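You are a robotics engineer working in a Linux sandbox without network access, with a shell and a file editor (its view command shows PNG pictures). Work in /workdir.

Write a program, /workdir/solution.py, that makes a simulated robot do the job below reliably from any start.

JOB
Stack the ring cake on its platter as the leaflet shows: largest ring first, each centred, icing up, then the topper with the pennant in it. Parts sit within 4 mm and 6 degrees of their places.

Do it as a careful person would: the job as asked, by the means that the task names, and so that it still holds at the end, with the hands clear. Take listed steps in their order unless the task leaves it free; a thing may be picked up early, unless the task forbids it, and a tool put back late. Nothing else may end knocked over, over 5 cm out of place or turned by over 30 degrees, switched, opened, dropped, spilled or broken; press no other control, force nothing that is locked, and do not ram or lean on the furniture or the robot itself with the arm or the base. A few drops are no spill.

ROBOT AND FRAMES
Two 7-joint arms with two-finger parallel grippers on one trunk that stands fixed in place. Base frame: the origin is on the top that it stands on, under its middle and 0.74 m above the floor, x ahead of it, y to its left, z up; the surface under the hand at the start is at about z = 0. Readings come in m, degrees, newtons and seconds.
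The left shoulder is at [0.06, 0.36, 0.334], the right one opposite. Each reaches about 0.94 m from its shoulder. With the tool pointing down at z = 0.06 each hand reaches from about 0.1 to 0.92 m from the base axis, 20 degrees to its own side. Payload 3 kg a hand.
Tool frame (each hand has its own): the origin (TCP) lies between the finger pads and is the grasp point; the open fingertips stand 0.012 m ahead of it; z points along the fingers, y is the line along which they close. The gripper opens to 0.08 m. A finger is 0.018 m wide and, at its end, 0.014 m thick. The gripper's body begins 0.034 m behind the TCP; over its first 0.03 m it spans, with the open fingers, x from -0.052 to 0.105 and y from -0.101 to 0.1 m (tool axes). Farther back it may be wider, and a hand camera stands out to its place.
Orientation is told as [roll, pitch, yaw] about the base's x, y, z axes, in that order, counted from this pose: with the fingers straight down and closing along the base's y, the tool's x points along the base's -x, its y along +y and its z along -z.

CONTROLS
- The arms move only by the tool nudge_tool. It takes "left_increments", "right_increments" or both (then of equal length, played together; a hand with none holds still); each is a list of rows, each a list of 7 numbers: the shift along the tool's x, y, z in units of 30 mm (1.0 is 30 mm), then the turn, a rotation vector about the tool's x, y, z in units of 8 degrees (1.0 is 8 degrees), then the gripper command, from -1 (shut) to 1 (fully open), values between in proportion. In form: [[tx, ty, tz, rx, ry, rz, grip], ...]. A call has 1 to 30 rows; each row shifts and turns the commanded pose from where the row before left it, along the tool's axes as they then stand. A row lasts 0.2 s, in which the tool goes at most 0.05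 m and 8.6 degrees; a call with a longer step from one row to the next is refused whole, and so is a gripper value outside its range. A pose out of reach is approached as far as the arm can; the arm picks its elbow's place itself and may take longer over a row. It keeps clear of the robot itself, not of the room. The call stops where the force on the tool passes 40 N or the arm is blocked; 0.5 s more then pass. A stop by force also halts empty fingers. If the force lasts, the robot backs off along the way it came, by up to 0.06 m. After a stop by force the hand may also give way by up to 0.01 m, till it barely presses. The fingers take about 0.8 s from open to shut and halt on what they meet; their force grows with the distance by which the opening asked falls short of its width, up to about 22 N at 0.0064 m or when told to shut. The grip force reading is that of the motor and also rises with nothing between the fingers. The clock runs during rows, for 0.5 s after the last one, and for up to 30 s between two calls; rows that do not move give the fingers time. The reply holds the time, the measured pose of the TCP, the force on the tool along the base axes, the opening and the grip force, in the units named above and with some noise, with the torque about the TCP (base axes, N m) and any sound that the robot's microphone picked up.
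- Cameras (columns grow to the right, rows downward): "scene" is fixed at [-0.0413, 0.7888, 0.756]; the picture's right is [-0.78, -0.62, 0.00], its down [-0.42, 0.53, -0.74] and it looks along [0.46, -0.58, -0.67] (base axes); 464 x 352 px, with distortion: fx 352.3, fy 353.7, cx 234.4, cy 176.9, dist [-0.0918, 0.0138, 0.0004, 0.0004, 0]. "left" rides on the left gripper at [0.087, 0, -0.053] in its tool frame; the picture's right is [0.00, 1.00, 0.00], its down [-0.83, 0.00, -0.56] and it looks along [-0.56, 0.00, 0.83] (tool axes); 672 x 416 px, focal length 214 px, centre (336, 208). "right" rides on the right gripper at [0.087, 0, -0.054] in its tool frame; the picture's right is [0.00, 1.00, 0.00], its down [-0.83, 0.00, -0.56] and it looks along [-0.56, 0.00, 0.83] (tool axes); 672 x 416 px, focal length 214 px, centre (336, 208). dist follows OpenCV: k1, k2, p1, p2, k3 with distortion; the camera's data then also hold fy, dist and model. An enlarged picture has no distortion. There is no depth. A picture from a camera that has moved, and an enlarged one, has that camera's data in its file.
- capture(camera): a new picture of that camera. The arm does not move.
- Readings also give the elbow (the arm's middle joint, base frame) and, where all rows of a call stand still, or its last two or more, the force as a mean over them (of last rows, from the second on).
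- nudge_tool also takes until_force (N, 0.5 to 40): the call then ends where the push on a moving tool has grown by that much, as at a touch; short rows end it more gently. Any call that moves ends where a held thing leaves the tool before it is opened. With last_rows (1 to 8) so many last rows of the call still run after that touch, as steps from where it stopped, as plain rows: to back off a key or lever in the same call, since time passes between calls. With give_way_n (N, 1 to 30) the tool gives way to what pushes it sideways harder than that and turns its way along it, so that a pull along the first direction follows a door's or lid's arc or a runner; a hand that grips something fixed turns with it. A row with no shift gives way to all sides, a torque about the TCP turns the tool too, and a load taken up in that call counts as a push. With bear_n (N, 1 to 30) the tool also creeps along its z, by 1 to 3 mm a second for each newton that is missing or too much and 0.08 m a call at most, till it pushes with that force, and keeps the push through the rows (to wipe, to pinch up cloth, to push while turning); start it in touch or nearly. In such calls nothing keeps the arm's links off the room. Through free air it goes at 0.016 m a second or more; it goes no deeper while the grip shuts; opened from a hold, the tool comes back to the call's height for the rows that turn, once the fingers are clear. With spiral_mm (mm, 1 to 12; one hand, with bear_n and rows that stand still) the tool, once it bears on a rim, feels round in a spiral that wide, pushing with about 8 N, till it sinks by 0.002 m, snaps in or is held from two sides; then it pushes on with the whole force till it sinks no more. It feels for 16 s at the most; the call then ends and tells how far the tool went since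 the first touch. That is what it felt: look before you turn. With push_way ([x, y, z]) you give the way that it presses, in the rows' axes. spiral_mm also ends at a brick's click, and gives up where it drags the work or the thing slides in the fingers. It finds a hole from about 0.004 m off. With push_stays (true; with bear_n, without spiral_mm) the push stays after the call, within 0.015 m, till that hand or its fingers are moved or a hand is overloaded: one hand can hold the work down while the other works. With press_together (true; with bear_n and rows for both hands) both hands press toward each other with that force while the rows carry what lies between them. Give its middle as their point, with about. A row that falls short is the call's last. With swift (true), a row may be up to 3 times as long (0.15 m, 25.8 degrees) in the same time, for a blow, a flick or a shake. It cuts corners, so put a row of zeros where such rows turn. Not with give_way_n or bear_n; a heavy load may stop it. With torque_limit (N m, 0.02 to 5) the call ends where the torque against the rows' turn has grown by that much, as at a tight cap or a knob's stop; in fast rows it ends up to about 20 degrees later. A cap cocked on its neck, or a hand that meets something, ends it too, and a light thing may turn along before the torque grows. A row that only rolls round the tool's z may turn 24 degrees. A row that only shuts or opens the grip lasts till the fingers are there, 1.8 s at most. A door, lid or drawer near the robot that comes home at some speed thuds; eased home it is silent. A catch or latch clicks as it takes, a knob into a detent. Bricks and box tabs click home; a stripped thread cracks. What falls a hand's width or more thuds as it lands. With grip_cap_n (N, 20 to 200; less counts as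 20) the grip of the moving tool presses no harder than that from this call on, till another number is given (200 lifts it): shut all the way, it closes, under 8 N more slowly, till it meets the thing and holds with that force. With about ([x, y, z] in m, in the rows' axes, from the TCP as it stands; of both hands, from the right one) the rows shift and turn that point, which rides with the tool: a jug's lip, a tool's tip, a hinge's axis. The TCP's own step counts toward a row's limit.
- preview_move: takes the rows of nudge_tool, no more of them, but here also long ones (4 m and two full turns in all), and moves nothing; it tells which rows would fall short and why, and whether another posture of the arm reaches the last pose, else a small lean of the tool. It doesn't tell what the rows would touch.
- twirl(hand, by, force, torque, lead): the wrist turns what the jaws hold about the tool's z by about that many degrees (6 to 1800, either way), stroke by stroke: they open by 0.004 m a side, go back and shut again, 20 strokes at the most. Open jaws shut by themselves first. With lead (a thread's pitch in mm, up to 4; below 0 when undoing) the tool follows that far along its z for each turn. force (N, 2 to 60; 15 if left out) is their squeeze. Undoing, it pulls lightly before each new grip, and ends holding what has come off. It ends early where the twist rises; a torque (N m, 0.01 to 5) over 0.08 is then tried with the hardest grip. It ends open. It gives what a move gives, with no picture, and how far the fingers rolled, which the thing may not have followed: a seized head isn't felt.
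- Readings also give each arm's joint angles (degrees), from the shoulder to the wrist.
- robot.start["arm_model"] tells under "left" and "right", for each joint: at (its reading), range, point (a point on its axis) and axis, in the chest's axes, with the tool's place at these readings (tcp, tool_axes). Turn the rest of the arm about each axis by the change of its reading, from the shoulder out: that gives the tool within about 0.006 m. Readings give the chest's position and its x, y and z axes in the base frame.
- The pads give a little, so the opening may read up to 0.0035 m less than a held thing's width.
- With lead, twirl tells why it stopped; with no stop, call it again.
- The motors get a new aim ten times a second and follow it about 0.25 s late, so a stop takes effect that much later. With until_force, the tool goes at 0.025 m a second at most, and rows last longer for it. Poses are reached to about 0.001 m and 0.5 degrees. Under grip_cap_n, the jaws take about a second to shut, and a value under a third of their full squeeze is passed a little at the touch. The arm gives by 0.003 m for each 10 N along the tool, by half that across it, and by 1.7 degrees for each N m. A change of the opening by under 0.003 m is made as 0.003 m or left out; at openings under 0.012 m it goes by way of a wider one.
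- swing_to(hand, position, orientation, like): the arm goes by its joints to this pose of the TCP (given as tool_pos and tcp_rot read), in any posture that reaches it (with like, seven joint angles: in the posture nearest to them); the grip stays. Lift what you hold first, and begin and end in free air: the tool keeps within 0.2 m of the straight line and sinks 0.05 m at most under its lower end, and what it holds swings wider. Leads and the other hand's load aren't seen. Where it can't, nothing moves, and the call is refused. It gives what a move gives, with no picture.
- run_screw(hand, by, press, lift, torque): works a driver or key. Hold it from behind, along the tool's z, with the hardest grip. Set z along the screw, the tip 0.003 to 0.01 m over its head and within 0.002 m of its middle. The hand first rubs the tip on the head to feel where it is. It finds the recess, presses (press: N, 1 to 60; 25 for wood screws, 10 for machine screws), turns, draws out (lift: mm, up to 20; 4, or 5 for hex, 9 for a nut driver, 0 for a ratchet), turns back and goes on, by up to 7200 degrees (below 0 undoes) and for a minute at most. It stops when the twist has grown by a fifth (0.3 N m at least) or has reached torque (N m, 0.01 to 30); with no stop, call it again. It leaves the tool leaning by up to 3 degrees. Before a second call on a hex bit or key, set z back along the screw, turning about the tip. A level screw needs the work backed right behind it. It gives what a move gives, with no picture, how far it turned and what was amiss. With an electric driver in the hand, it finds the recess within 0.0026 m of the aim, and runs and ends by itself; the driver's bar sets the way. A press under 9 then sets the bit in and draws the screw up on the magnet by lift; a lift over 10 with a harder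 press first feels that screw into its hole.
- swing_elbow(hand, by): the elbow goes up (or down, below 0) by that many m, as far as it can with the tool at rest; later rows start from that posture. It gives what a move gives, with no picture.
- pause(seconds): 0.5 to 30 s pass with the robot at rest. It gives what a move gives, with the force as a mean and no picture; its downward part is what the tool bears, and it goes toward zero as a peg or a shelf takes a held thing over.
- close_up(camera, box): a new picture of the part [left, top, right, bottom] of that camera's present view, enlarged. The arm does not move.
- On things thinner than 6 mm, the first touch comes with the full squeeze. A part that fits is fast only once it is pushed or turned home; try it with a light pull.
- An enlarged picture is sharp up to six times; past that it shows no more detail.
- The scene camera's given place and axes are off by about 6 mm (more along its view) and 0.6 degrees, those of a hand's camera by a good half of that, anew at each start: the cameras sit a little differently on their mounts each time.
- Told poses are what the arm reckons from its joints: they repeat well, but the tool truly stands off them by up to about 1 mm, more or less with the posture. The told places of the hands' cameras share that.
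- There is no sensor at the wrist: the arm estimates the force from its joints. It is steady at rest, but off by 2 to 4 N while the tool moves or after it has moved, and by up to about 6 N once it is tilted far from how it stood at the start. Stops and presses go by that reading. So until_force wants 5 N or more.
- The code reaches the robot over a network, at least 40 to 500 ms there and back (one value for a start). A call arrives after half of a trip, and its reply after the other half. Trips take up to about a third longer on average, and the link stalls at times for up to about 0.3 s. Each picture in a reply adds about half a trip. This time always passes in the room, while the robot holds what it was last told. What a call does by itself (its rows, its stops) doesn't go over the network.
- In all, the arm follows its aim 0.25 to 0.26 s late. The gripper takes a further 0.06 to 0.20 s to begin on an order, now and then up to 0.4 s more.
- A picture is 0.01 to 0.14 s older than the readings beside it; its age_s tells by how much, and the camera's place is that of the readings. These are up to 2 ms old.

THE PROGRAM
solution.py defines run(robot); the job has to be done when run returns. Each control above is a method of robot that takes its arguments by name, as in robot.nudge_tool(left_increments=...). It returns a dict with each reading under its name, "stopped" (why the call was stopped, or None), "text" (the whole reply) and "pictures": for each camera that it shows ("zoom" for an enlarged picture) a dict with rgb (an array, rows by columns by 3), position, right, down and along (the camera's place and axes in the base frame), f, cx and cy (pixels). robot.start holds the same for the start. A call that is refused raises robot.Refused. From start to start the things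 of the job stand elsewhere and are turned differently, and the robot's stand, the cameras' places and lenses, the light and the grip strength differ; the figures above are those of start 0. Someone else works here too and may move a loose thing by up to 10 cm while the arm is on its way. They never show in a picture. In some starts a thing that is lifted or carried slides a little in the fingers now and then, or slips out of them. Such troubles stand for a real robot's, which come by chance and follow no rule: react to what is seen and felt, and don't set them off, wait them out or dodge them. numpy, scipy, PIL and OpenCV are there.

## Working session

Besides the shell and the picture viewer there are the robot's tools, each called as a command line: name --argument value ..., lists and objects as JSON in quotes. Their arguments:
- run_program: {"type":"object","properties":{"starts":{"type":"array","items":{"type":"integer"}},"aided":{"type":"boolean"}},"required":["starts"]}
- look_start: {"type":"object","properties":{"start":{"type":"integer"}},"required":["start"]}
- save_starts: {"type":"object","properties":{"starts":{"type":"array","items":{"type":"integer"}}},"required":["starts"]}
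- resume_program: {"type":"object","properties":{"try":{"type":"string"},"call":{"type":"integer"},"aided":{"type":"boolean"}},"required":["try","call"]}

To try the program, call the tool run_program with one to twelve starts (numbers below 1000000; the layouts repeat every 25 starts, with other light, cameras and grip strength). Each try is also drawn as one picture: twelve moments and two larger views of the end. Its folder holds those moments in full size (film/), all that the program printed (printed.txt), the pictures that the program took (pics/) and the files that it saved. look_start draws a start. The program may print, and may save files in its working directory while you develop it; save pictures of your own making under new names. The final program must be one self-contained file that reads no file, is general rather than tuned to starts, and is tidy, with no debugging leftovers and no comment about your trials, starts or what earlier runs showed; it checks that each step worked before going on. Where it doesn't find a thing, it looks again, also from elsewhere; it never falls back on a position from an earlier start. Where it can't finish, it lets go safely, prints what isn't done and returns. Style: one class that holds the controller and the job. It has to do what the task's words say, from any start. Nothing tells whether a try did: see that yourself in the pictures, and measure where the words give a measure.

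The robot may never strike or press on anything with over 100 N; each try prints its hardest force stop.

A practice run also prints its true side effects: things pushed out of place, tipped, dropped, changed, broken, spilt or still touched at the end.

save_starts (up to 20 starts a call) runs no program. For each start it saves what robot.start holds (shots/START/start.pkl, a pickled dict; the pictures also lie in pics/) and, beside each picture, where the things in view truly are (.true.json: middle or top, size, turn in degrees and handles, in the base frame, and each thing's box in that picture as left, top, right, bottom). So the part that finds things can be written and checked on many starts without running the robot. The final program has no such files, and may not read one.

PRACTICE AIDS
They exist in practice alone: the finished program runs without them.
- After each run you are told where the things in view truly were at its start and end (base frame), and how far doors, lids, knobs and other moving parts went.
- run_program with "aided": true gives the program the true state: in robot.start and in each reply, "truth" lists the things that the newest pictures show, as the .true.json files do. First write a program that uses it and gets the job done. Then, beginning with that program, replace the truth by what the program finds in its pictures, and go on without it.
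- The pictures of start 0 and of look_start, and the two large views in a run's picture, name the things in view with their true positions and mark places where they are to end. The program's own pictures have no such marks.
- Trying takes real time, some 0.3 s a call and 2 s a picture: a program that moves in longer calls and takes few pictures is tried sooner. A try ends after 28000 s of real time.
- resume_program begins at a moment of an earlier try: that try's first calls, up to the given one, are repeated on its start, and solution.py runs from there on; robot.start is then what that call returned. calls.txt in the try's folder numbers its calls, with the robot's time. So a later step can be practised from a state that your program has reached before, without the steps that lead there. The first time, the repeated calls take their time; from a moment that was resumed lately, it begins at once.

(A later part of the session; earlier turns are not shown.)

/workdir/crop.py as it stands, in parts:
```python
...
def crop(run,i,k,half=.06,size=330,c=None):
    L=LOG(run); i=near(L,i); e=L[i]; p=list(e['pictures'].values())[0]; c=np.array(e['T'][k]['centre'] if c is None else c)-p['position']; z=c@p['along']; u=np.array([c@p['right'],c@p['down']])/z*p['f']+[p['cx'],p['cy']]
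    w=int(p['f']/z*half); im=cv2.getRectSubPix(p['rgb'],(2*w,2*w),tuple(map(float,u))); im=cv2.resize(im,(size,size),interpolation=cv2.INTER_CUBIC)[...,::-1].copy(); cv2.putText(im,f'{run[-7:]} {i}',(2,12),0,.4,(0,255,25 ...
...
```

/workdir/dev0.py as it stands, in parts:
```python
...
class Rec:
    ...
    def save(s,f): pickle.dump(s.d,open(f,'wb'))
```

run_program --starts '[210,211,212,213,214,215,216,217,218,219,220,221]'

```text
start 210: the program ran to its end; ended at 576 s after 450 calls; force stops 0; side effects: none; picture: runs/052_start210/film.png
truly, at the start (base frame, m): almond cake ring middle [0.44, -0.205, 0.012], turned -90.0 degrees; almond cake ring middle [0.445, -0.025, 0.012], turned -90.0 degrees; almond cake ring middle [0.45, 0.495, 0.012], turned -90.0 degrees; almond cake ring middle [0.285, 0.055, 0.012], turned -90.0 degrees; almond cake ring middle [0.31, 0.435, 0.012], turned -90.0 degrees; almond cake ring middle [0.295, -0.09, 0.012], turned -90.0 degrees; almond cake ring middle [0.47, 0.12, 0.012], turned -90.0 degrees; almond cake ring middle [0.465, 0.36, 0.012], turned -90.0 degrees; almond cake ring middle [0.33, 0.548, 0.012], turned -90.0 degrees; almond cake ring middle [0.44, -0.205, 0.012], turned -90.0 degrees; striped cake topper middle [0.485, 0.275, 0.029], turned -90.0 degrees; cake pennant middle [0.485, 0.19, 0.046], turned -90.0 degrees; ring cake leaflet middle [0.63, 0.145, 0.133], turned -90.0 degrees; pastry board middle [0.36, 0.145, 0.013], turned -90.0 degrees; cake platter middle [0.3, 0.25, 0.015], turned -90.0 degrees; yellow t-shirt middle [0.356, -0.375, 0.045], its own corners (two of the hem, then the upper outer ends) [[0.354, -0.438, 0.007], [0.351, -0.386, 0.006], [0.452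, -0.319, 0.006], [0.273, -0.424, 0.006]], the middle of its top edge [0.38, -0.322, 0.021], 16% lying open
truly, at the end (base frame, m): almond cake ring middle [0.3, 0.25, 0.032], turned 10.0 degrees; almond cake ring middle [0.299, 0.25, 0.045], turned -65.0 degrees; almond cake ring middle [0.3, 0.25, 0.058], turned -140.0 degrees; almond cake ring middle [0.3, 0.25, 0.071], turned -65.0 degrees; almond cake ring middle [0.3, 0.25, 0.084], turned -140.0 degrees; almond cake ring middle [0.3, 0.25, 0.097], turned -65.0 degrees; almond cake ring middle [0.299, 0.25, 0.11], turned -49.0 degrees; almond cake ring middle [0.3, 0.25, 0.123], turned -64.0 degrees; almond cake ring middle [0.3, 0.251, 0.136], turned -105.0 degrees; almond cake ring middle [0.3, 0.25, 0.149], turned -150.0 degrees; almond cake ring middle [0.3, 0.249, 0.162], turned -75.0 degrees; striped cake topper middle [0.3, 0.25, 0.178], turned -90.0 degrees; cake pennant middle [0.3, 0.23, 0.215], turned -89.0 degrees
The cake is stacked, with topper and pennant.

start 211: the program ran to its end; ended at 577 s after 430 calls; force stops 0; side effects: none; picture: runs/052_start211/film.png
truly, at the start (base frame, m): almond cake ring middle [0.44, -0.255, 0.012], turned -90.0 degrees; almond cake ring middle [0.445, -0.075, 0.012], turned -90.0 degrees; almond cake ring middle [0.45, 0.445, 0.012], turned -90.0 degrees; almond cake ring middle [0.285, 0.005, 0.012], turned -90.0 degrees; almond cake ring middle [0.31, 0.385, 0.012], turned -90.0 degrees; almond cake ring middle [0.29, -0.275, 0.012], turned -90.0 degrees; almond cake ring middle [0.47, 0.07, 0.012], turned -90.0 degrees; almond cake ring middle [0.465, 0.31, 0.012], turned -90.0 degrees; almond cake ring middle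 [0.33, 0.498, 0.012], turned -90.0 degrees; striped cake topper middle [0.485, 0.225, 0.029], turned -90.0 degrees; cake pennant middle [0.485, 0.14, 0.046], turned -90.0 degrees; ring cake leaflet middle [0.63, 0.095, 0.133], turned -90.0 degrees; cake platter middle [0.3, 0.2, 0.015], turned -90.0 degrees; pastry board middle [0.36, 0.095, 0.013], turned -90.0 degrees
truly, at the end (base frame, m): almond cake ring middle [0.299, 0.199, 0.032], turned -30.0 degrees; almond cake ring middle [0.3, 0.199, 0.045], turned -45.0 degrees; almond cake ring middle [0.3, 0.2, 0.058], turned -150.0 degrees; almond cake ring middle [0.299, 0.2, 0.071], turned -75.0 degrees; almond cake ring middle [0.301, 0.2, 0.084], turned -120.0 degrees; almond cake ring middle [0.3, 0.2, 0.097], turned -75.0 degrees; almond cake ring middle [0.3, 0.199, 0.11], turned -59.0 degrees; almond cake ring middle [0.299, 0.2, 0.123], turned -75.0 degrees; almond cake ring middle [0.299, 0.201, 0.136], turned -120.0 degrees; almond cake ring middle [0.3, 0.201, 0.149], turned -136.0 degrees; almond cake ring middle [0.3, 0.2, 0.162], turned -32.0 degrees; striped cake topper middle [0.301, 0.2, 0.178], turned -83.0 degrees; cake pennant middle [0.3, 0.18, 0.215], turned -90.0 degrees
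truly, parts that move: brown mailer left outer wall turns from 90 (shut) to 0 (open) degrees: -0 at the start, -0 to -0 on the way, -0 at the end; brown mailer left inner wall turns from 90 (shut) to 0 (open) degrees: 0 at the start, 0 to 0 on the way, 0 at the end
The cake is stacked, with topper and pennant.

start 212: the program ran to its end; ended at 551 s after 431 calls; force stops 0; side effects: none; picture: runs/052_start212/film.png
truly, at the start (base frame, m): almond cake ring middle [0.44, -0.205, 0.012], turned -90.0 degrees; almond cake ring middle [0.445, -0.025, 0.012], turned -90.0 degrees; almond cake ring middle [0.45, 0.495, 0.012], turned -90.0 degrees; almond cake ring middle [0.285, 0.055, 0.012], turned -90.0 degrees; almond cake ring middle [0.31, 0.435, 0.012], turned -90.0 degrees; almond cake ring middle [0.295, -0.09, 0.012], turned -90.0 degrees; almond cake ring middle [0.29, -0.225, 0.012], turned -90.0 degrees; almond cake ring middle [0.47, 0.12, 0.012], turned -90.0 degrees; almond cake ring middle [0.465, 0.36, 0.012], turned -90.0 degrees; almond cake ring middle [0.311, 0.574, 0.012], turned 35.0 degrees; almond cake ring middle [0.44, -0.205, 0.012], turned -90.0 degrees; striped cake topper middle [0.485, 0.275, 0.029], turned -90.0 degrees; cake pennant middle [0.485, 0.19, 0.046], turned -90.0 degrees; ring cake leaflet middle [0.63, 0.145, 0.133], turned -90.0 degrees; cake platter middle [0.3, 0.25, 0.015], turned -90.0 degrees; pastry board middle [0.36, 0.145, 0.013], turned -90.0 degrees
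truly, at the end (base frame, m): almond cake ring middle [0.3, 0.249, 0.032], turned 10.0 degrees; almond cake ring middle [0.3, 0.248, 0.045], turned -65.0 degrees; almond cake ring middle [0.299, 0.25, 0.058], turned -140.0 degrees; almond cake ring middle [0.301, 0.25, 0.071], turned -95.0 degrees; almond cake ring middle [0.3, 0.25, 0.084], turned -140.0 degrees; almond cake ring middle [0.301, 0.25, 0.097], turned -65.0 degrees; almond cake ring middle [0.3, 0.249, 0.11], turned -79.0 degrees; almond cake ring middle [0.301, 0.25, 0.123], turned -65.0 degrees; almond cake ring middle [0.299, 0.25, 0.136], turned -111.0 degrees; almond cake ring middle [0.3, 0.251, 0.149], turned -36.0 degrees; almond cake ring middle [0.3, 0.249, 0.162], turned -54.0 degrees; striped cake topper middle [0.3, 0.25, 0.178], turned -83.0 degrees; cake pennant middle [0.3, 0.23, 0.215], turned -90.0 degrees
The cake is stacked, with topper and pennant.

start 213: the program ran to its end; ended at 648 s after 430 calls; force stops 0; side effects: none; picture: runs/052_start213/film.png
truly, at the start (base frame, m): almond cake ring middle [0.44, -0.205, 0.012], turned -90.0 degrees; almond cake ring middle [0.445, -0.025, 0.012], turned -90.0 degrees; almond cake ring middle [0.45, 0.495, 0.012], turned -90.0 degrees; almond cake ring middle [0.285, 0.055, 0.012], turned -90.0 degrees; almond cake ring middle [0.31, 0.435, 0.012], turned -90.0 degrees; almond cake ring middle [0.295, -0.09, 0.012], turned -90.0 degrees; almond cake ring middle [0.47, 0.12, 0.012], turned -90.0 degrees; almond cake ring middle [0.465, 0.36, 0.012], turned -90.0 degrees; almond cake ring middle [0.324, 0.582, 0.012], turned -152.0 degrees; almond cake ring middle [0.44, -0.205, 0.012], turned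 -90.0 degrees; striped cake topper middle [0.485, 0.275, 0.029], turned -90.0 degrees; cake pennant middle [0.485, 0.19, 0.046], turned -90.0 degrees; ring cake leaflet middle [0.63, 0.145, 0.133], turned -90.0 degrees; cake platter middle [0.3, 0.25, 0.015], turned -90.0 degrees; pastry board middle [0.36, 0.145, 0.013], turned -90.0 degrees
truly, at the end (base frame, m): almond cake ring middle [0.3, 0.248, 0.032], turned 0.0 degrees; almond cake ring middle [0.3, 0.249, 0.045], turned -45.0 degrees; almond cake ring middle [0.3, 0.25, 0.058], turned -120.0 degrees; almond cake ring middle [0.3, 0.25, 0.071], turned -75.0 degrees; almond cake ring middle [0.301, 0.25, 0.084], turned -120.0 degrees; almond cake ring middle [0.301, 0.249, 0.097], turned -75.0 degrees; almond cake ring middle [0.301, 0.249, 0.11], turned -89.0 degrees; almond cake ring middle [0.3, 0.249, 0.123], turned -75.0 degrees; almond cake ring middle [0.3, 0.251, 0.136], turned -90.0 degrees; almond cake ring middle [0.3, 0.25, 0.149], turned 133.0 degrees; almond cake ring middle [0.3, 0.249, 0.162], turned -33.0 degrees; striped cake topper middle [0.301, 0.249, 0.178], turned -89.0 degrees; cake pennant middle [0.3, 0.229, 0.215], turned -91.0 degrees
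The cake is stacked, with topper and pennant.

start 214: the program ran to its end; ended at 741 s after 432 calls; force stops 0; side effects: none; picture: runs/052_start214/film.png
truly, at the start (base frame, m): almond cake ring middle [0.44, -0.205, 0.012], turned -90.0 degrees; almond cake ring middle [0.445, -0.025, 0.012], turned -90.0 degrees; almond cake ring middle [0.483, 0.487, 0.012], turned -97.0 degrees; almond cake ring middle [0.285, 0.055, 0.012], turned -90.0 degrees; almond cake ring middle [0.31, 0.435, 0.012], turned -90.0 degrees; almond cake ring middle [0.295, -0.09, 0.012], turned -90.0 degrees; almond cake ring middle [0.29, -0.225, 0.012], turned -90.0 degrees; almond cake ring middle [0.47, 0.12, 0.012], turned -90.0 degrees; almond cake ring middle [0.465, 0.36, 0.012], turned -90.0 degrees; almond cake ring middle [0.33, 0.548, 0.012], turned -90.0 degrees; almond cake ring middle [0.44, -0.205, 0.012], turned -90.0 degrees; striped cake topper middle [0.485, 0.275, 0.029], turned -90.0 degrees; cake pennant middle [0.485, 0.19, 0.046], turned -90.0 degrees; ring cake leaflet middle [0.634, 0.15, 0.133], turned -90.0 degrees; cake platter middle [0.3, 0.25, 0.015], turned -90.0 degrees; pastry board middle [0.36, 0.145, 0.013], turned -90.0 degrees
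truly, at the end (base frame, m): almond cake ring middle [0.3, 0.251, 0.032], turned 10.0 degrees; almond cake ring middle [0.299, 0.249, 0.045], turned -66.0 degrees; almond cake ring middle [0.3, 0.249, 0.058], turned -140.0 degrees; almond cake ring middle [0.3, 0.25, 0.071], turned -96.0 degrees; almond cake ring middle [0.299, 0.249, 0.084], turned -141.0 degrees; almond cake ring middle [0.3, 0.25, 0.097], turned -66.0 degrees; almond cake ring middle [0.3, 0.25, 0.11], turned -81.0 degrees; almond cake ring middle [0.3, 0.251, 0.123], turned -67.0 degrees; almond cake ring middle [0.299, 0.25, 0.136], turned -112.0 degrees; almond cake ring middle [0.3, 0.249, 0.149], turned -158.0 degrees; almond cake ring middle [0.3, 0.251, 0.162], turned -83.0 degrees; striped cake topper middle [0.3, 0.25, 0.178], turned -89.0 degrees; cake pennant middle [0.301, 0.23, 0.215], turned -85.0 degrees
The cake is stacked, with topper and pennant.

start 215: the program ran to its end; ended at 612 s after 430 calls; force stops 0; side effects: none; picture: runs/052_start215/film.png
truly, at the start (base frame, m): almond cake ring middle [0.44, -0.255, 0.012], turned -90.0 degrees; almond cake ring middle [0.445, -0.075, 0.012], turned -90.0 degrees; almond cake ring middle [0.45, 0.445, 0.012], turned -90.0 degrees; almond cake ring middle [0.285, 0.005, 0.012], turned -90.0 degrees; almond cake ring middle [0.31, 0.385, 0.012], turned -90.0 degrees; almond cake ring middle [0.295, -0.14, 0.012], turned -90.0 degrees; almond cake ring middle [0.284, -0.264, 0.012], turned -111.0 degrees; almond cake ring middle [0.47, 0.07, 0.012], turned -90.0 degrees; almond cake ring middle [0.465, 0.31, 0.012], turned -90.0 degrees; almond cake ring middle [0.331, 0.525, 0.012], turned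 -61.0 degrees; almond cake ring middle [0.44, -0.255, 0.012], turned -90.0 degrees; striped cake topper middle [0.485, 0.225, 0.029], turned -90.0 degrees; cake pennant middle [0.485, 0.14, 0.046], turned -90.0 degrees; ring cake leaflet middle [0.63, 0.095, 0.133], turned -90.0 degrees; cake platter middle [0.3, 0.2, 0.015], turned -90.0 degrees; pastry board middle [0.36, 0.095, 0.013], turned -90.0 degrees
truly, at the end (base frame, m): almond cake ring middle [0.3, 0.2, 0.032], turned -30.0 degrees; almond cake ring middle [0.3, 0.199, 0.045], turned -45.0 degrees; almond cake ring middle [0.299, 0.2, 0.058], turned -150.0 degrees; almond cake ring middle [0.3, 0.2, 0.071], turned -76.0 degrees; almond cake ring middle [0.3, 0.2, 0.084], turned -120.0 degrees; almond cake ring middle [0.301, 0.2, 0.097], turned -75.0 degrees; almond cake ring middle [0.3, 0.2, 0.11], turned -89.0 degrees; almond cake ring middle [0.3, 0.2, 0.123], turned -74.0 degrees; almond cake ring middle [0.3, 0.2, 0.136], turned -119.0 degrees; almond cake ring middle [0.299, 0.2, 0.149], turned -136.0 degrees; almond cake ring middle [0.3, 0.199, 0.162], turned -34.0 degrees; striped cake topper middle [0.3, 0.199, 0.178], turned -83.0 degrees; cake pennant middle [0.299, 0.179, 0.215], turned -92.0 degrees
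The cake is stacked, with topper and pennant.

start 216: the program ran to its end; ended at 621 s after 430 calls; force stops 0; side effects: none; picture: runs/052_start216/film.png
truly, at the start (base frame, m): almond cake ring middle [0.44, -0.255, 0.012], turned -90.0 degrees; almond cake ring middle [0.445, -0.075, 0.012], turned -90.0 degrees; almond cake ring middle [0.45, 0.445, 0.012], turned -90.0 degrees; almond cake ring middle [0.285, 0.005, 0.012], turned -90.0 degrees; almond cake ring middle [0.31, 0.385, 0.012], turned -90.0 degrees; almond cake ring middle [0.295, -0.14, 0.012], turned -90.0 degrees; almond cake ring middle [0.29, -0.275, 0.012], turned -90.0 degrees; almond cake ring middle [0.47, 0.07, 0.012], turned -90.0 degrees; almond cake ring middle [0.449, 0.314, 0.012], turned -73.0 degrees; almond cake ring middle [0.33, 0.498, 0.012], turned -90.0 degrees; almond cake ring middle [0.44, -0.255, 0.012], turned -90.0 degrees; striped cake topper middle [0.485, 0.225, 0.029], turned -90.0 degrees; cake pennant middle [0.485, 0.14, 0.046], turned -90.0 degrees; ring cake leaflet middle [0.63, 0.095, 0.133], turned -90.0 degrees; cake platter middle [0.3, 0.2, 0.015], turned -90.0 degrees; pastry board middle [0.36, 0.095, 0.013], turned -90.0 degrees
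truly, at the end (base frame, m): almond cake ring middle [0.3, 0.2, 0.032], turned -30.0 degrees; almond cake ring middle [0.3, 0.201, 0.045], turned -45.0 degrees; almond cake ring middle [0.3, 0.2, 0.058], turned -120.0 degrees; almond cake ring middle [0.299, 0.2, 0.071], turned -75.0 degrees; almond cake ring middle [0.3, 0.2, 0.084], turned -120.0 degrees; almond cake ring middle [0.299, 0.2, 0.097], turned -74.0 degrees; almond cake ring middle [0.299, 0.2, 0.11], turned -59.0 degrees; almond cake ring middle [0.299, 0.201, 0.123], turned -75.0 degrees; almond cake ring middle [0.299, 0.2, 0.136], turned -90.0 degrees; almond cake ring middle [0.3, 0.2, 0.149], turned -134.0 degrees; almond cake ring middle [0.3, 0.2, 0.162], turned -57.0 degrees; striped cake topper middle [0.301, 0.2, 0.178], turned -82.0 degrees; cake pennant middle [0.302, 0.18, 0.215], turned -87.0 degrees
The cake is stacked, with topper and pennant.

start 217: the program ran to its end; ended at 584 s after 450 calls; force stops 0; side effects: none; picture: runs/052_start217/film.png
truly, at the start (base frame, m): almond cake ring middle [0.44, -0.255, 0.012], turned -90.0 degrees; almond cake ring middle [0.445, -0.075, 0.012], turned -90.0 degrees; almond cake ring middle [0.45, 0.445, 0.012], turned -90.0 degrees; almond cake ring middle [0.285, 0.005, 0.012], turned -90.0 degrees; almond cake ring middle [0.31, 0.385, 0.012], turned -90.0 degrees; almond cake ring middle [0.295, -0.14, 0.012], turned -90.0 degrees; almond cake ring middle [0.273, -0.285, 0.012], turned -170.0 degrees; almond cake ring middle [0.47, 0.07, 0.012], turned -90.0 degrees; almond cake ring middle [0.465, 0.31, 0.012], turned -90.0 degrees; almond cake ring middle [0.33, 0.498, 0.012], turned -90.0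 degrees; almond cake ring middle [0.44, -0.255, 0.012], turned -90.0 degrees; striped cake topper middle [0.485, 0.225, 0.029], turned -90.0 degrees; cake pennant middle [0.485, 0.14, 0.046], turned -90.0 degrees; ring cake leaflet middle [0.63, 0.095, 0.133], turned -90.0 degrees; cake platter middle [0.3, 0.2, 0.015], turned -90.0 degrees; pastry board middle [0.36, 0.095, 0.013], turned -90.0 degrees
truly, at the end (base frame, m): almond cake ring middle [0.299, 0.2, 0.032], turned -30.0 degrees; almond cake ring middle [0.3, 0.2, 0.045], turned -45.0 degrees; almond cake ring middle [0.3, 0.2, 0.058], turned -150.0 degrees; almond cake ring middle [0.299, 0.2, 0.071], turned -75.0 degrees; almond cake ring middle [0.3, 0.199, 0.084], turned -120.0 degrees; almond cake ring middle [0.299, 0.2, 0.097], turned -75.0 degrees; almond cake ring middle [0.3, 0.201, 0.11], turned -150.0 degrees; almond cake ring middle [0.3, 0.2, 0.123], turned -75.0 degrees; almond cake ring middle [0.3, 0.2, 0.136], turned -121.0 degrees; almond cake ring middle [0.3, 0.2, 0.149], turned -137.0 degrees; almond cake ring middle [0.299, 0.2, 0.162], turned -32.0 degrees; striped cake topper middle [0.299, 0.2, 0.178], turned -82.0 degrees; cake pennant middle [0.299, 0.18, 0.215], turned -89.0 degrees
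The cake is stacked, with topper and pennant.

start 218: the program ran to its end; ended at 559 s after 433 calls; force stops 0; side effects: none; picture: runs/052_start218/film.png
truly, at the start (base frame, m): almond cake ring middle [0.44, -0.205, 0.012], turned -90.0 degrees; almond cake ring middle [0.445, -0.025, 0.012], turned -90.0 degrees; almond cake ring middle [0.45, 0.495, 0.012], turned -90.0 degrees; almond cake ring middle [0.285, 0.055, 0.012], turned -90.0 degrees; almond cake ring middle [0.31, 0.435, 0.012], turned -90.0 degrees; almond cake ring middle [0.295, -0.09, 0.012], turned -90.0 degrees; almond cake ring middle [0.29, -0.225, 0.012], turned -90.0 degrees; almond cake ring middle [0.47, 0.12, 0.012], turned -90.0 degrees; almond cake ring middle [0.465, 0.36, 0.012], turned -90.0 degrees; almond cake ring middle [0.33, 0.548, 0.012], turned -90.0 degrees; almond cake ring middle [0.44, -0.205, 0.012], turned -90.0 degrees; striped cake topper middle [0.485, 0.275, 0.029], turned -90.0 degrees; cake pennant middle [0.485, 0.19, 0.046], turned -90.0 degrees; ring cake leaflet middle [0.63, 0.145, 0.133], turned -90.0 degrees; cake platter middle [0.3, 0.25, 0.015], turned -90.0 degrees; pastry board middle [0.36, 0.145, 0.013], turned -90.0 degrees
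truly, at the end (base frame, m): almond cake ring middle [0.301, 0.25, 0.032], turned 10.0 degrees; almond cake ring middle [0.301, 0.249, 0.045], turned -65.0 degrees; almond cake ring middle [0.299, 0.25, 0.058], turned -140.0 degrees; almond cake ring middle [0.301, 0.25, 0.071], turned -95.0 degrees; almond cake ring middle [0.3, 0.25, 0.084], turned -140.0 degrees; almond cake ring middle [0.302, 0.25, 0.097], turned -65.0 degrees; almond cake ring middle [0.3, 0.25, 0.11], turned -80.0 degrees; almond cake ring middle [0.301, 0.25, 0.123], turned -65.0 degrees; almond cake ring middle [0.301, 0.25, 0.136], turned -111.0 degrees; almond cake ring middle [0.3, 0.249, 0.149], turned -156.0 degrees; almond cake ring middle [0.3, 0.251, 0.162], turned -53.0 degrees; striped cake topper middle [0.3, 0.251, 0.178], turned -89.0 degrees; cake pennant middle [0.3, 0.231, 0.216], turned -91.0 degrees
The cake is stacked, with topper and pennant.

start 219: the program ran to its end; ended at 671 s after 497 calls; force stops 0; side effects: none; picture: runs/052_start219/film.png
truly, at the start (base frame, m): almond cake ring middle [0.44, -0.205, 0.012], turned -90.0 degrees; almond cake ring middle [0.445, -0.025, 0.012], turned -90.0 degrees; almond cake ring middle [0.45, 0.495, 0.012], turned -90.0 degrees; almond cake ring middle [0.285, 0.055, 0.012], turned -90.0 degrees; almond cake ring middle [0.31, 0.435, 0.012], turned -90.0 degrees; almond cake ring middle [0.295, -0.09, 0.012], turned -90.0 degrees; almond cake ring middle [0.29, -0.225, 0.012], turned -90.0 degrees; almond cake ring middle [0.47, 0.12, 0.012], turned -90.0 degrees; almond cake ring middle [0.465, 0.36, 0.012], turned -90.0 degrees; almond cake ring middle [0.33, 0.548, 0.012],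 turned -90.0 degrees; almond cake ring middle [0.44, -0.205, 0.012], turned -90.0 degrees; striped cake topper middle [0.485, 0.275, 0.029], turned -90.0 degrees; cake pennant middle [0.485, 0.19, 0.046], turned -90.0 degrees; ring cake leaflet middle [0.63, 0.145, 0.133], turned -90.0 degrees; cake platter middle [0.3, 0.25, 0.015], turned -90.0 degrees; pastry board middle [0.36, 0.145, 0.013], turned -90.0 degrees
truly, at the end (base frame, m): almond cake ring middle [0.299, 0.251, 0.032], turned 10.0 degrees; almond cake ring middle [0.299, 0.25, 0.045], turned -65.0 degrees; almond cake ring middle [0.3, 0.251, 0.058], turned -140.0 degrees; almond cake ring middle [0.299, 0.25, 0.071], turned -95.0 degrees; almond cake ring middle [0.299, 0.25, 0.084], turned -140.0 degrees; almond cake ring middle [0.299, 0.25, 0.097], turned -65.0 degrees; almond cake ring middle [0.299, 0.251, 0.11], turned -79.0 degrees; almond cake ring middle [0.299, 0.251, 0.123], turned -64.0 degrees; almond cake ring middle [0.299, 0.25, 0.136], turned -109.0 degrees; almond cake ring middle [0.3, 0.25, 0.149], turned -154.0 degrees; almond cake ring middle [0.299, 0.251, 0.162], turned -76.0 degrees; striped cake topper middle [0.299, 0.251, 0.178], turned -82.0 degrees; cake pennant middle [0.299, 0.23, 0.215], turned -90.0 degrees
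The cake is stacked, with topper and pennant.

start 220: the program ran to its end; ended at 965 s after 614 calls; force stops 0; side effects: none; picture: runs/052_start220/film.png
truly, at the start (base frame, m): almond cake ring middle [0.44, -0.205, 0.012], turned -90.0 degrees; almond cake ring middle [0.445, -0.025, 0.012], turned -90.0 degrees; almond cake ring middle [0.45, 0.495, 0.012], turned -90.0 degrees; almond cake ring middle [0.285, 0.055, 0.012], turned -90.0 degrees; almond cake ring middle [0.31, 0.435, 0.012], turned -90.0 degrees; almond cake ring middle [0.295, -0.09, 0.012], turned -90.0 degrees; almond cake ring middle [0.29, -0.225, 0.012], turned -90.0 degrees; almond cake ring middle [0.47, 0.12, 0.012], turned -90.0 degrees; almond cake ring middle [0.465, 0.36, 0.012], turned -90.0 degrees; almond cake ring middle [0.33, 0.548, 0.012], turned -90.0 degrees; almond cake ring middle [0.44, -0.205, 0.012], turned -90.0 degrees; striped cake topper middle [0.485, 0.275, 0.029], turned -90.0 degrees; cake pennant middle [0.485, 0.19, 0.046], turned -90.0 degrees; ring cake leaflet middle [0.63, 0.145, 0.133], turned -90.0 degrees; cake platter middle [0.3, 0.25, 0.015], turned -90.0 degrees; pastry board middle [0.36, 0.145, 0.013], turned -90.0 degrees
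truly, at the end (base frame, m): almond cake ring middle [0.298, 0.25, 0.032], turned 10.0 degrees; almond cake ring middle [0.298, 0.25, 0.045], turned -65.0 degrees; almond cake ring middle [0.3, 0.251, 0.058], turned -140.0 degrees; almond cake ring middle [0.299, 0.25, 0.071], turned -95.0 degrees; almond cake ring middle [0.3, 0.25, 0.084], turned -140.0 degrees; almond cake ring middle [0.299, 0.25, 0.097], turned -65.0 degrees; almond cake ring middle [0.299, 0.251, 0.11], turned -80.0 degrees; almond cake ring middle [0.299, 0.251, 0.123], turned -67.0 degrees; almond cake ring middle [0.3, 0.25, 0.136], turned -112.0 degrees; almond cake ring middle [0.302, 0.249, 0.149], turned -159.0 degrees; almond cake ring middle [0.299, 0.251, 0.162], turned -54.0 degrees; striped cake topper middle [0.299, 0.25, 0.178], turned -82.0 degrees; cake pennant middle [0.298, 0.23, 0.215], turned -92.0 degrees
The cake is stacked, with topper and pennant.

start 221: the program ran to its end; ended at 548 s after 429 calls; force stops 0; side effects: none; picture: runs/052_start221/film.png
truly, at the start (base frame, m): almond cake ring middle [0.44, -0.205, 0.012], turned -90.0 degrees; almond cake ring middle [0.445, -0.025, 0.012], turned -90.0 degrees; almond cake ring middle [0.45, 0.495, 0.012], turned -90.0 degrees; almond cake ring middle [0.285, 0.055, 0.012], turned -90.0 degrees; almond cake ring middle [0.31, 0.435, 0.012], turned -90.0 degrees; almond cake ring middle [0.295, -0.09, 0.012], turned -90.0 degrees; almond cake ring middle [0.29, -0.225, 0.012], turned -90.0 degrees; almond cake ring middle [0.47, 0.12, 0.012], turned -90.0 degrees; almond cake ring middle [0.465, 0.36, 0.012], turned -90.0 degrees; almond cake ring middle [0.33, 0.548, 0.012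], turned -90.0 degrees; almond cake ring middle [0.44, -0.205, 0.012], turned -90.0 degrees; striped cake topper middle [0.485, 0.275, 0.029], turned -90.0 degrees; cake pennant middle [0.485, 0.19, 0.046], turned -90.0 degrees; ring cake leaflet middle [0.63, 0.145, 0.133], turned -90.0 degrees; cake platter middle [0.3, 0.25, 0.015], turned -90.0 degrees; pastry board middle [0.36, 0.145, 0.013], turned -90.0 degrees
truly, at the end (base frame, m): almond cake ring middle [0.3, 0.251, 0.032], turned 10.0 degrees; almond cake ring middle [0.299, 0.25, 0.045], turned -65.0 degrees; almond cake ring middle [0.3, 0.251, 0.058], turned -140.0 degrees; almond cake ring middle [0.3, 0.25, 0.071], turned -95.0 degrees; almond cake ring middle [0.299, 0.25, 0.084], turned -140.0 degrees; almond cake ring middle [0.299, 0.25, 0.097], turned -65.0 degrees; almond cake ring middle [0.299, 0.25, 0.11], turned -79.0 degrees; almond cake ring middle [0.299, 0.25, 0.123], turned -66.0 degrees; almond cake ring middle [0.3, 0.251, 0.136], turned -111.0 degrees; almond cake ring middle [0.3, 0.251, 0.149], turned -157.0 degrees; almond cake ring middle [0.299, 0.25, 0.162], turned -82.0 degrees; striped cake topper middle [0.299, 0.251, 0.178], turned -88.0 degrees; cake pennant middle [0.299, 0.231, 0.215], turned -90.0 degrees
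The cake is stacked, with topper and pennant.
```

```bash
cd /workdir; ls runs/052_start220; head -30 runs/052_start220/calls.txt; cat calls.py | head -40
```

```text
calls.txt
film
film.png
pics
printed.txt
solution.py
1 1.2 s nudge_tool
2 3.9 s swing_to
3 5.0 s nudge_tool
4 6.1 s nudge_tool
5 7.8 s swing_to
6 9.1 s nudge_tool
7 9.4 s capture
8 10.7 s nudge_tool
9 14.8 s swing_to
10 15.9 s nudge_tool
11 18.9 s swing_to
12 20.2 s nudge_tool
13 20.6 s capture
14 23.9 s nudge_tool
15 27.6 s swing_to
16 29.5 s nudge_tool
17 29.9 s capture
18 31.8 s nudge_tool
19 37.2 s swing_to
20 39.1 s nudge_tool
21 39.4 s capture
22 41.3 s nudge_tool
23 45.2 s swing_to
24 46.2 s nudge_tool
25 50.8 s swing_to
26 52.7 s nudge_tool
27 53.1 s capture
28 55.0 s nudge_tool
29 60.2 s swing_to
30 62.1 s nudge_tool
import pickle,sys,numpy as np
L=pickle.load(open(f'runs/{sys.argv[1]}/log.pkl','rb')); t0,t1=float(sys.argv[2]),float(sys.argv[3]); h=sys.argv[4]; k=sys.argv[5]; k=int(k) if k.isdigit() else k
for i,e in enumerate(L):
    r=e['last']
    if t0<=r['time']<=t1 and e['m'] not in('capture','close_up'):
        t=e['T'][k]; print(i,r['time'],e['m'][:5],r[h+'_tool_pos'],'Fz',r[h+'_wrist_force'][2],'w',r[h+'_gripper_width'],r[h+'_gripper_force'],t['centre'],t['tilt'],(e['r'].get('stopped') or '')[:18],e['r'].get('heard') or '')
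```

View /workdir/runs/052_start220/film.png

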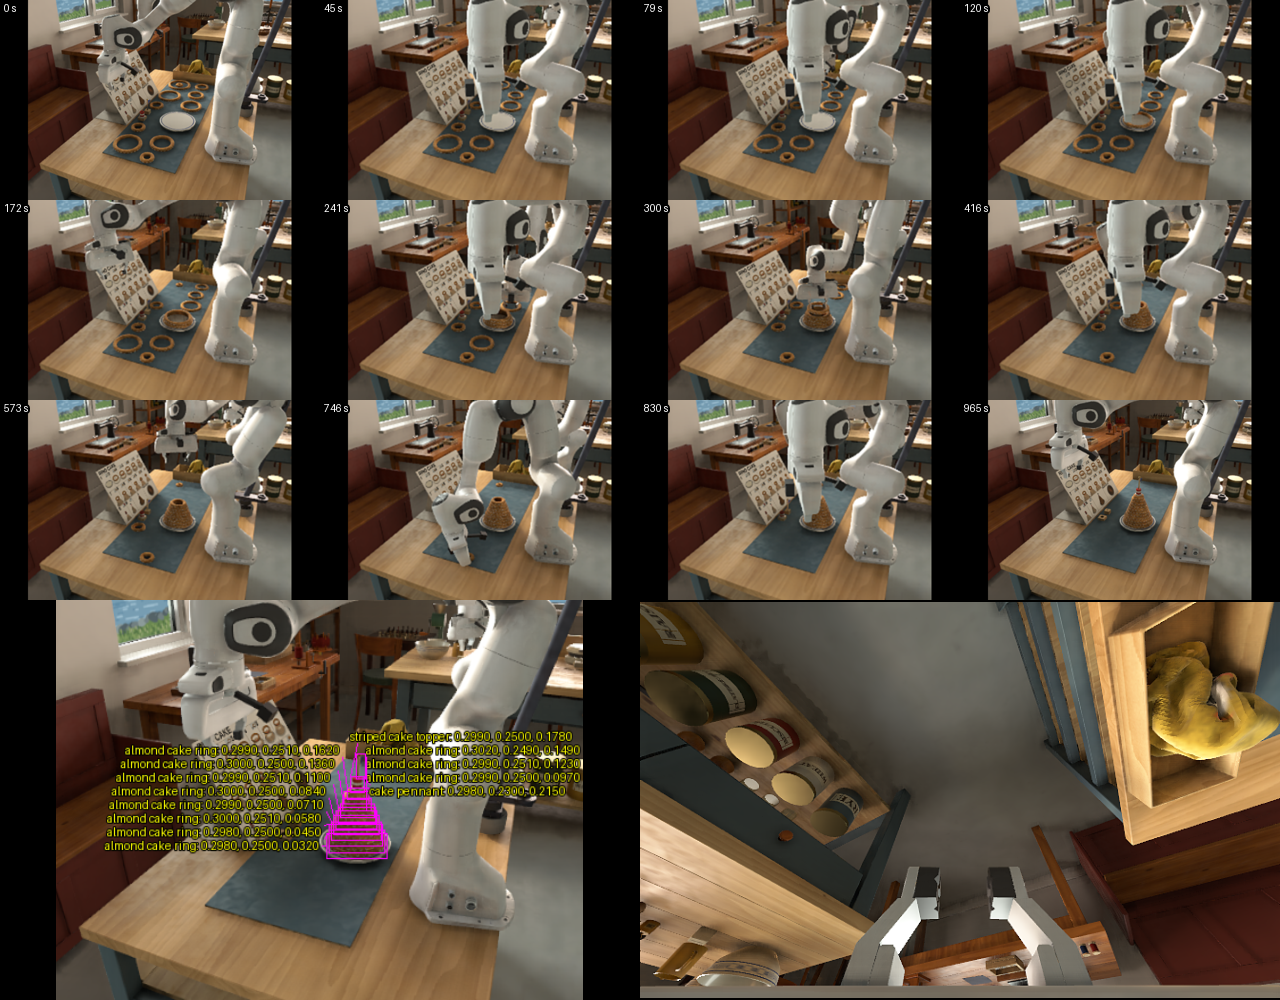

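```bash
cd /workdir; ls runs/052_start220/pics | wc -l; ls runs/052_start220/pics | grep png | tr '\n' ' ' | cut -c1-4000; echo; awk '{printf "%s:%s:%s ", $1,int($2),substr($4,1,2)}' runs/052_start220/calls.txt | fold -w 220 | sed -n 8,40p
```

```text
360
000_left.png 000_right.png 000_scene.png 008_right.png 016_left.png 021_left.png 026_left.png 034_right.png 039_right.png 045_right.png 047_right.png 054_right.png 057_right.png 066_right.png 067_zoom.png 071_right.png 073_zoom.png 078_right.png 079_zoom.png 084_right.png 086_right.png 092_right.png 094_right.png 103_right.png 104_zoom.png 108_right.png 109_zoom.png 117_left.png 118_zoom.png 122_left.png 125_left.png 130_left.png 133_left.png 141_left.png 142_zoom.png 146_left.png 147_zoom.png 152_left.png 153_zoom.png 160_right.png 162_right.png 168_right.png 170_right.png 178_right.png 179_zoom.png 183_right.png 184_zoom.png 191_left.png 192_zoom.png 197_left.png 199_left.png 204_left.png 207_left.png 214_left.png 215_zoom.png 220_left.png 221_zoom.png 225_left.png 226_zoom.png 233_right.png 235_right.png 240_right.png 243_right.png 250_right.png 251_zoom.png 255_right.png 256_zoom.png 261_right.png 262_zoom.png 266_right.png 268_right.png 274_right.png 276_right.png 284_right.png 285_zoom.png 289_right.png 290_zoom.png 294_right.png 295_zoom.png 299_right.png 302_right.png 307_right.png 309_right.png 317_right.png 318_zoom.png 322_right.png 323_zoom.png 327_right.png 328_zoom.png 335_left.png 337_left.png 346_left.png 353_left.png 357_left.png 358_zoom.png 362_left.png 363_zoom.png 367_left.png 368_zoom.png 373_left.png 375_left.png 385_left.png 391_left.png 396_left.png 397_zoom.png 401_left.png 402_zoom.png 406_left.png 407_zoom.png 411_left.png 413_left.png 423_left.png 429_left.png 433_left.png 434_zoom.png 438_left.png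 439_zoom.png 443_left.png 445_zoom.png 449_left.png 451_left.png 461_left.png 467_left.png 472_left.png 473_zoom.png 477_left.png 478_zoom.png 482_left.png 483_zoom.png 487_left.png 489_left.png 495_left.png 498_left.png 505_left.png 506_zoom.png 510_left.png 511_zoom.png 515_left.png 516_zoom.png 520_left.png 522_left.png 530_left.png 532_left.png 539_left.png 540_zoom.png 544_left.png 545_zoom.png 549_left.png 550_zoom.png 557_right.png 559_right.png 569_right.png 575_right.png 579_right.png 580_zoom.png 585_right.png 586_zoom.png 590_right.png 591_zoom.png 595_right.png 597_right.png 603_right.png 605_right.png 613_right.png 614_zoom.png 618_zoom.png 620_zoom.png 625_zoom.png 627_zoom.png 628_right.png 635_right.png 639_zoom.png 641_zoom.png 648_right.png 650_zoom.png 651_zoom.png 653_zoom.png 654_zoom.png 658_zoom.png 659_zoom.png 

cl 156:268:nu 157:273:sw 158:274:nu 159:277:sw 160:279:nu 161:280:ca 162:280:cl 163:283:nu 164:284:sw 165:286:nu 166:287:ca 167:288:nu 168:289:ca 169:290:nu 170:293:nu 171:294:nu 172:296:nu 173:296:ca 174:299:nu 175:300:
ca 176:302:nu 177:304:nu 178:305:nu 179:307:nu 180:309:sw 181:310:nu 182:311:ca 183:311:cl 184:313:nu 185:314:sw 186:316:nu 187:316:ca 188:317:cl 189:318:nu 190:321:sw 191:323:nu 192:324:ca 193:324:cl 194:327:nu 195:332:
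sw 196:333:nu 197:338:sw 198:340:nu 199:340:ca 200:342:nu 201:342:ca 202:343:nu 203:346:nu 204:348:nu 205:349:nu 206:350:ca 207:354:nu 208:354:ca 209:357:nu 210:358:nu 211:360:nu 212:362:nu 213:365:sw 214:367:nu 215:367:
ca 216:367:cl 217:369:nu 218:370:sw 219:372:nu 220:372:ca 221:373:cl 222:375:nu 223:378:sw 224:380:nu 225:381:ca 226:381:cl 227:383:nu 228:386:sw 229:388:nu 230:388:ca 231:390:nu 232:390:ca 233:392:nu 234:394:nu 235:396:
nu 236:397:nu 237:398:ca 238:404:nu 239:404:ca 240:407:nu 241:408:nu 242:410:nu 243:411:nu 244:413:sw 245:415:nu 246:415:ca 247:416:cl 248:418:nu 249:419:sw 250:420:nu 251:421:ca 252:421:cl 253:423:nu 254:427:sw 255:429:
nu 256:429:ca 257:430:cl 258:432:nu 259:435:sw 260:437:nu 261:437:ca 262:439:nu 263:439:ca 264:441:nu 265:443:nu 266:445:nu 267:446:nu 268:447:ca 269:451:nu 270:451:ca 271:453:nu 272:455:nu 273:457:nu 274:459:nu 275:461:
sw 276:462:nu 277:463:ca 278:463:cl 279:465:nu 280:466:sw 281:467:nu 282:468:ca 283:468:cl 284:470:nu 285:475:sw 286:477:nu 287:477:ca 288:478:cl 289:480:nu 290:486:sw 291:487:nu 292:490:sw 293:492:nu 294:492:ca 295:494:
nu 296:494:ca 297:496:nu 298:498:nu 299:500:nu 300:502:nu 301:504:nu 302:505:pa 303:506:pa 304:508:pa 305:508:ca 306:510:nu 307:511:nu 308:513:nu 309:515:sw 310:517:nu 311:517:ca 312:519:nu 313:522:sw 314:523:nu 315:524:
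ca 316:524:cl 317:526:nu 318:527:sw 319:528:nu 320:529:ca 321:529:cl 322:531:nu 323:533:sw 324:535:nu 325:535:ca 326:536:cl 327:538:nu 328:540:sw 329:542:nu 330:542:ca 331:544:nu 332:545:ca 333:546:nu 334:548:nu 335:550:
nu 336:552:nu 337:554:nu 338:555:nu 339:557:pa 340:558:pa 341:559:pa 342:560:ca 343:562:nu 344:563:nu 345:565:nu 346:567:sw 347:568:nu 348:568:ca 349:570:nu 350:572:sw 351:574:nu 352:574:ca 353:575:cl 354:576:nu 355:577:
sw 356:579:nu 357:579:ca 358:580:cl 359:581:nu 360:583:sw 361:586:nu 362:586:ca 363:587:cl 364:589:nu 365:591:sw 366:593:nu 367:593:ca 368:595:nu 369:595:ca 370:596:nu 371:599:nu 372:601:nu 373:603:nu 374:604:nu 375:606:
pa 376:607:pa 377:608:pa 378:609:ca 379:610:nu 380:612:nu 381:614:nu 382:616:sw 383:617:nu 384:617:ca 385:619:nu 386:621:sw 387:623:nu 388:623:ca 389:624:cl 390:625:nu 391:626:sw 392:628:nu 393:628:ca 394:629:cl 395:630:
nu 396:632:sw 397:634:nu 398:635:ca 399:635:cl 400:638:nu 401:639:sw 402:642:nu 403:642:ca 404:644:nu 405:644:ca 406:645:nu 407:648:nu 408:649:nu 409:651:nu 410:652:nu 411:655:nu 412:656:pa 413:657:pa 414:659:pa 415:659:
ca 416:661:nu 417:662:nu 418:664:nu 419:666:sw 420:667:nu 421:667:ca 422:669:nu 423:671:sw 424:673:nu 425:673:ca 426:674:cl 427:675:nu 428:676:sw 429:678:nu 430:678:ca 431:679:cl 432:680:nu 433:682:sw 434:684:nu 435:685:
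ca 436:685:cl 437:688:nu 438:690:sw 439:692:nu 440:692:ca 441:694:nu 442:694:ca 443:696:nu 444:698:nu 445:700:nu 446:702:nu 447:703:nu 448:704:ca 449:707:nu 450:708:ca 451:710:nu 452:712:nu 453:713:nu 454:715:nu 455:717:
sw 456:718:nu 457:719:ca 458:719:cl 459:721:nu 460:722:sw 461:723:nu 462:724:ca 463:724:cl 464:726:nu 465:729:sw 466:731:nu 467:731:ca 468:732:cl 469:734:nu 470:736:sw 471:738:nu 472:738:ca 473:740:nu 474:740:ca 475:742:
nu 476:744:nu 477:746:nu 478:748:nu 479:749:nu 480:751:nu 481:752:ca 482:756:nu 483:756:ca 484:759:nu 485:760:nu 486:762:nu 487:763:nu 488:765:sw 489:766:nu 490:767:ca 491:767:cl 492:769:nu 493:770:sw 494:771:nu 495:772:
ca 496:772:cl 497:774:nu 498:777:sw 499:779:nu 500:779:ca 501:780:cl 502:782:nu 503:787:sw 504:789:nu 505:792:sw 506:794:nu 507:795:ca 508:796:nu 509:797:ca 510:798:nu 511:801:nu 512:802:nu 513:804:nu 514:805:nu 515:807:
nu 516:808:pa 517:809:pa 518:811:pa 519:811:ca 520:813:nu 521:815:nu 522:817:nu 523:818:sw 524:820:nu 525:820:ca 526:822:nu 527:824:sw 528:826:nu 529:826:ca 530:827:cl 531:828:nu 532:829:sw 533:831:nu 534:831:ca 535:832:
cl 536:833:nu 537:836:sw 538:838:nu 539:839:ca 540:840:cl 541:842:nu 542:844:sw 543:846:nu 544:846:ca 545:848:nu 546:848:ca 547:850:nu 548:852:nu 549:854:nu 550:855:nu 551:857:nu 552:857:ca 553:863:nu 554:863:ca 555:866:
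nu 556:867:nu 557:869:nu 558:870:nu 559:873:sw 560:874:nu 561:874:ca 562:875:cl 563:877:nu 564:879:sw 565:881:nu 566:881:cl 567:883:nu 568:883:cl 569:885:nu 570:887:nu 571:889:nu 572:891:nu 573:891:cl 574:895:nu 575:895:
cl 576:896:ca 577:899:nu 578:900:nu 579:902:nu 580:904:nu 581:905:sw 582:906:nu 583:907:ca 584:909:nu 585:912:sw 586:914:nu 587:914:cl 588:916:nu 589:916:cl 590:917:nu 591:920:nu 592:922:nu 593:923:nu 594:927:nu 595:928:
ca 596:934:nu 597:934:cl 598:935:cl 599:938:nu 600:938:cl 601:939:cl 602:943:nu 603:945:nu 604:946:nu 605:947:cl 606:947:cl 607:949:nu 608:952:sw 609:953:nu 610:955:nu 611:959:sw 612:961:nu 613:963:sw 614:964:nu 
```

```bash
cd /workdir; python3 - <<'E'
from PIL import Image, ImageDraw
d='runs/052_start220/pics/'
names=['337_left','346_left','353_left','375_left','385_left','391_left','413_left','423_left','429_left','451_left','461_left','467_left','489_left','495_left','559_right','569_right']
W,H=400,300
im=Image.new('RGB',(W*4,H*4))
for i,n in enumerate(names):
    p=Image.open(d+n+'.png').convert('RGB').crop((176,120,496,360)).resize((W,H),Image.LANCZOS)
    ImageDraw.Draw(p).text((4,4),n,fill=(255,255,0)); im.paste(p,(i%4*W,i//4*H))
im.save('m1.png')
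E
for s in 210 217 219 220; do echo $s $(grep -c pause runs/052_start$s/calls.txt); done; for d in runs/051_start* runs/052_start*; do echo $d $(wc -l < $d/calls.txt) pauses $(grep -c pause $d/calls.txt); done
```

```text
210 0
217 0
219 0
220 15
runs/051_start200 446 pauses 0
runs/051_start201 451 pauses 0
runs/051_start202 444 pauses 0
runs/051_start203 429 pauses 0
runs/051_start204 431 pauses 0
runs/051_start205 430 pauses 0
runs/051_start206 473 pauses 0
runs/051_start207 429 pauses 0
runs/051_start208 450 pauses 0
runs/051_start209 428 pauses 0
runs/052_start210 450 pauses 0
runs/052_start211 430 pauses 0
runs/052_start212 431 pauses 0
runs/052_start213 430 pauses 0
runs/052_start214 432 pauses 0
runs/052_start215 430 pauses 0
runs/052_start216 430 pauses 0
runs/052_start217 450 pauses 0
runs/052_start218 433 pauses 0
runs/052_start219 497 pauses 0
runs/052_start220 614 pauses 15
runs/052_start221 429 pauses 0
```

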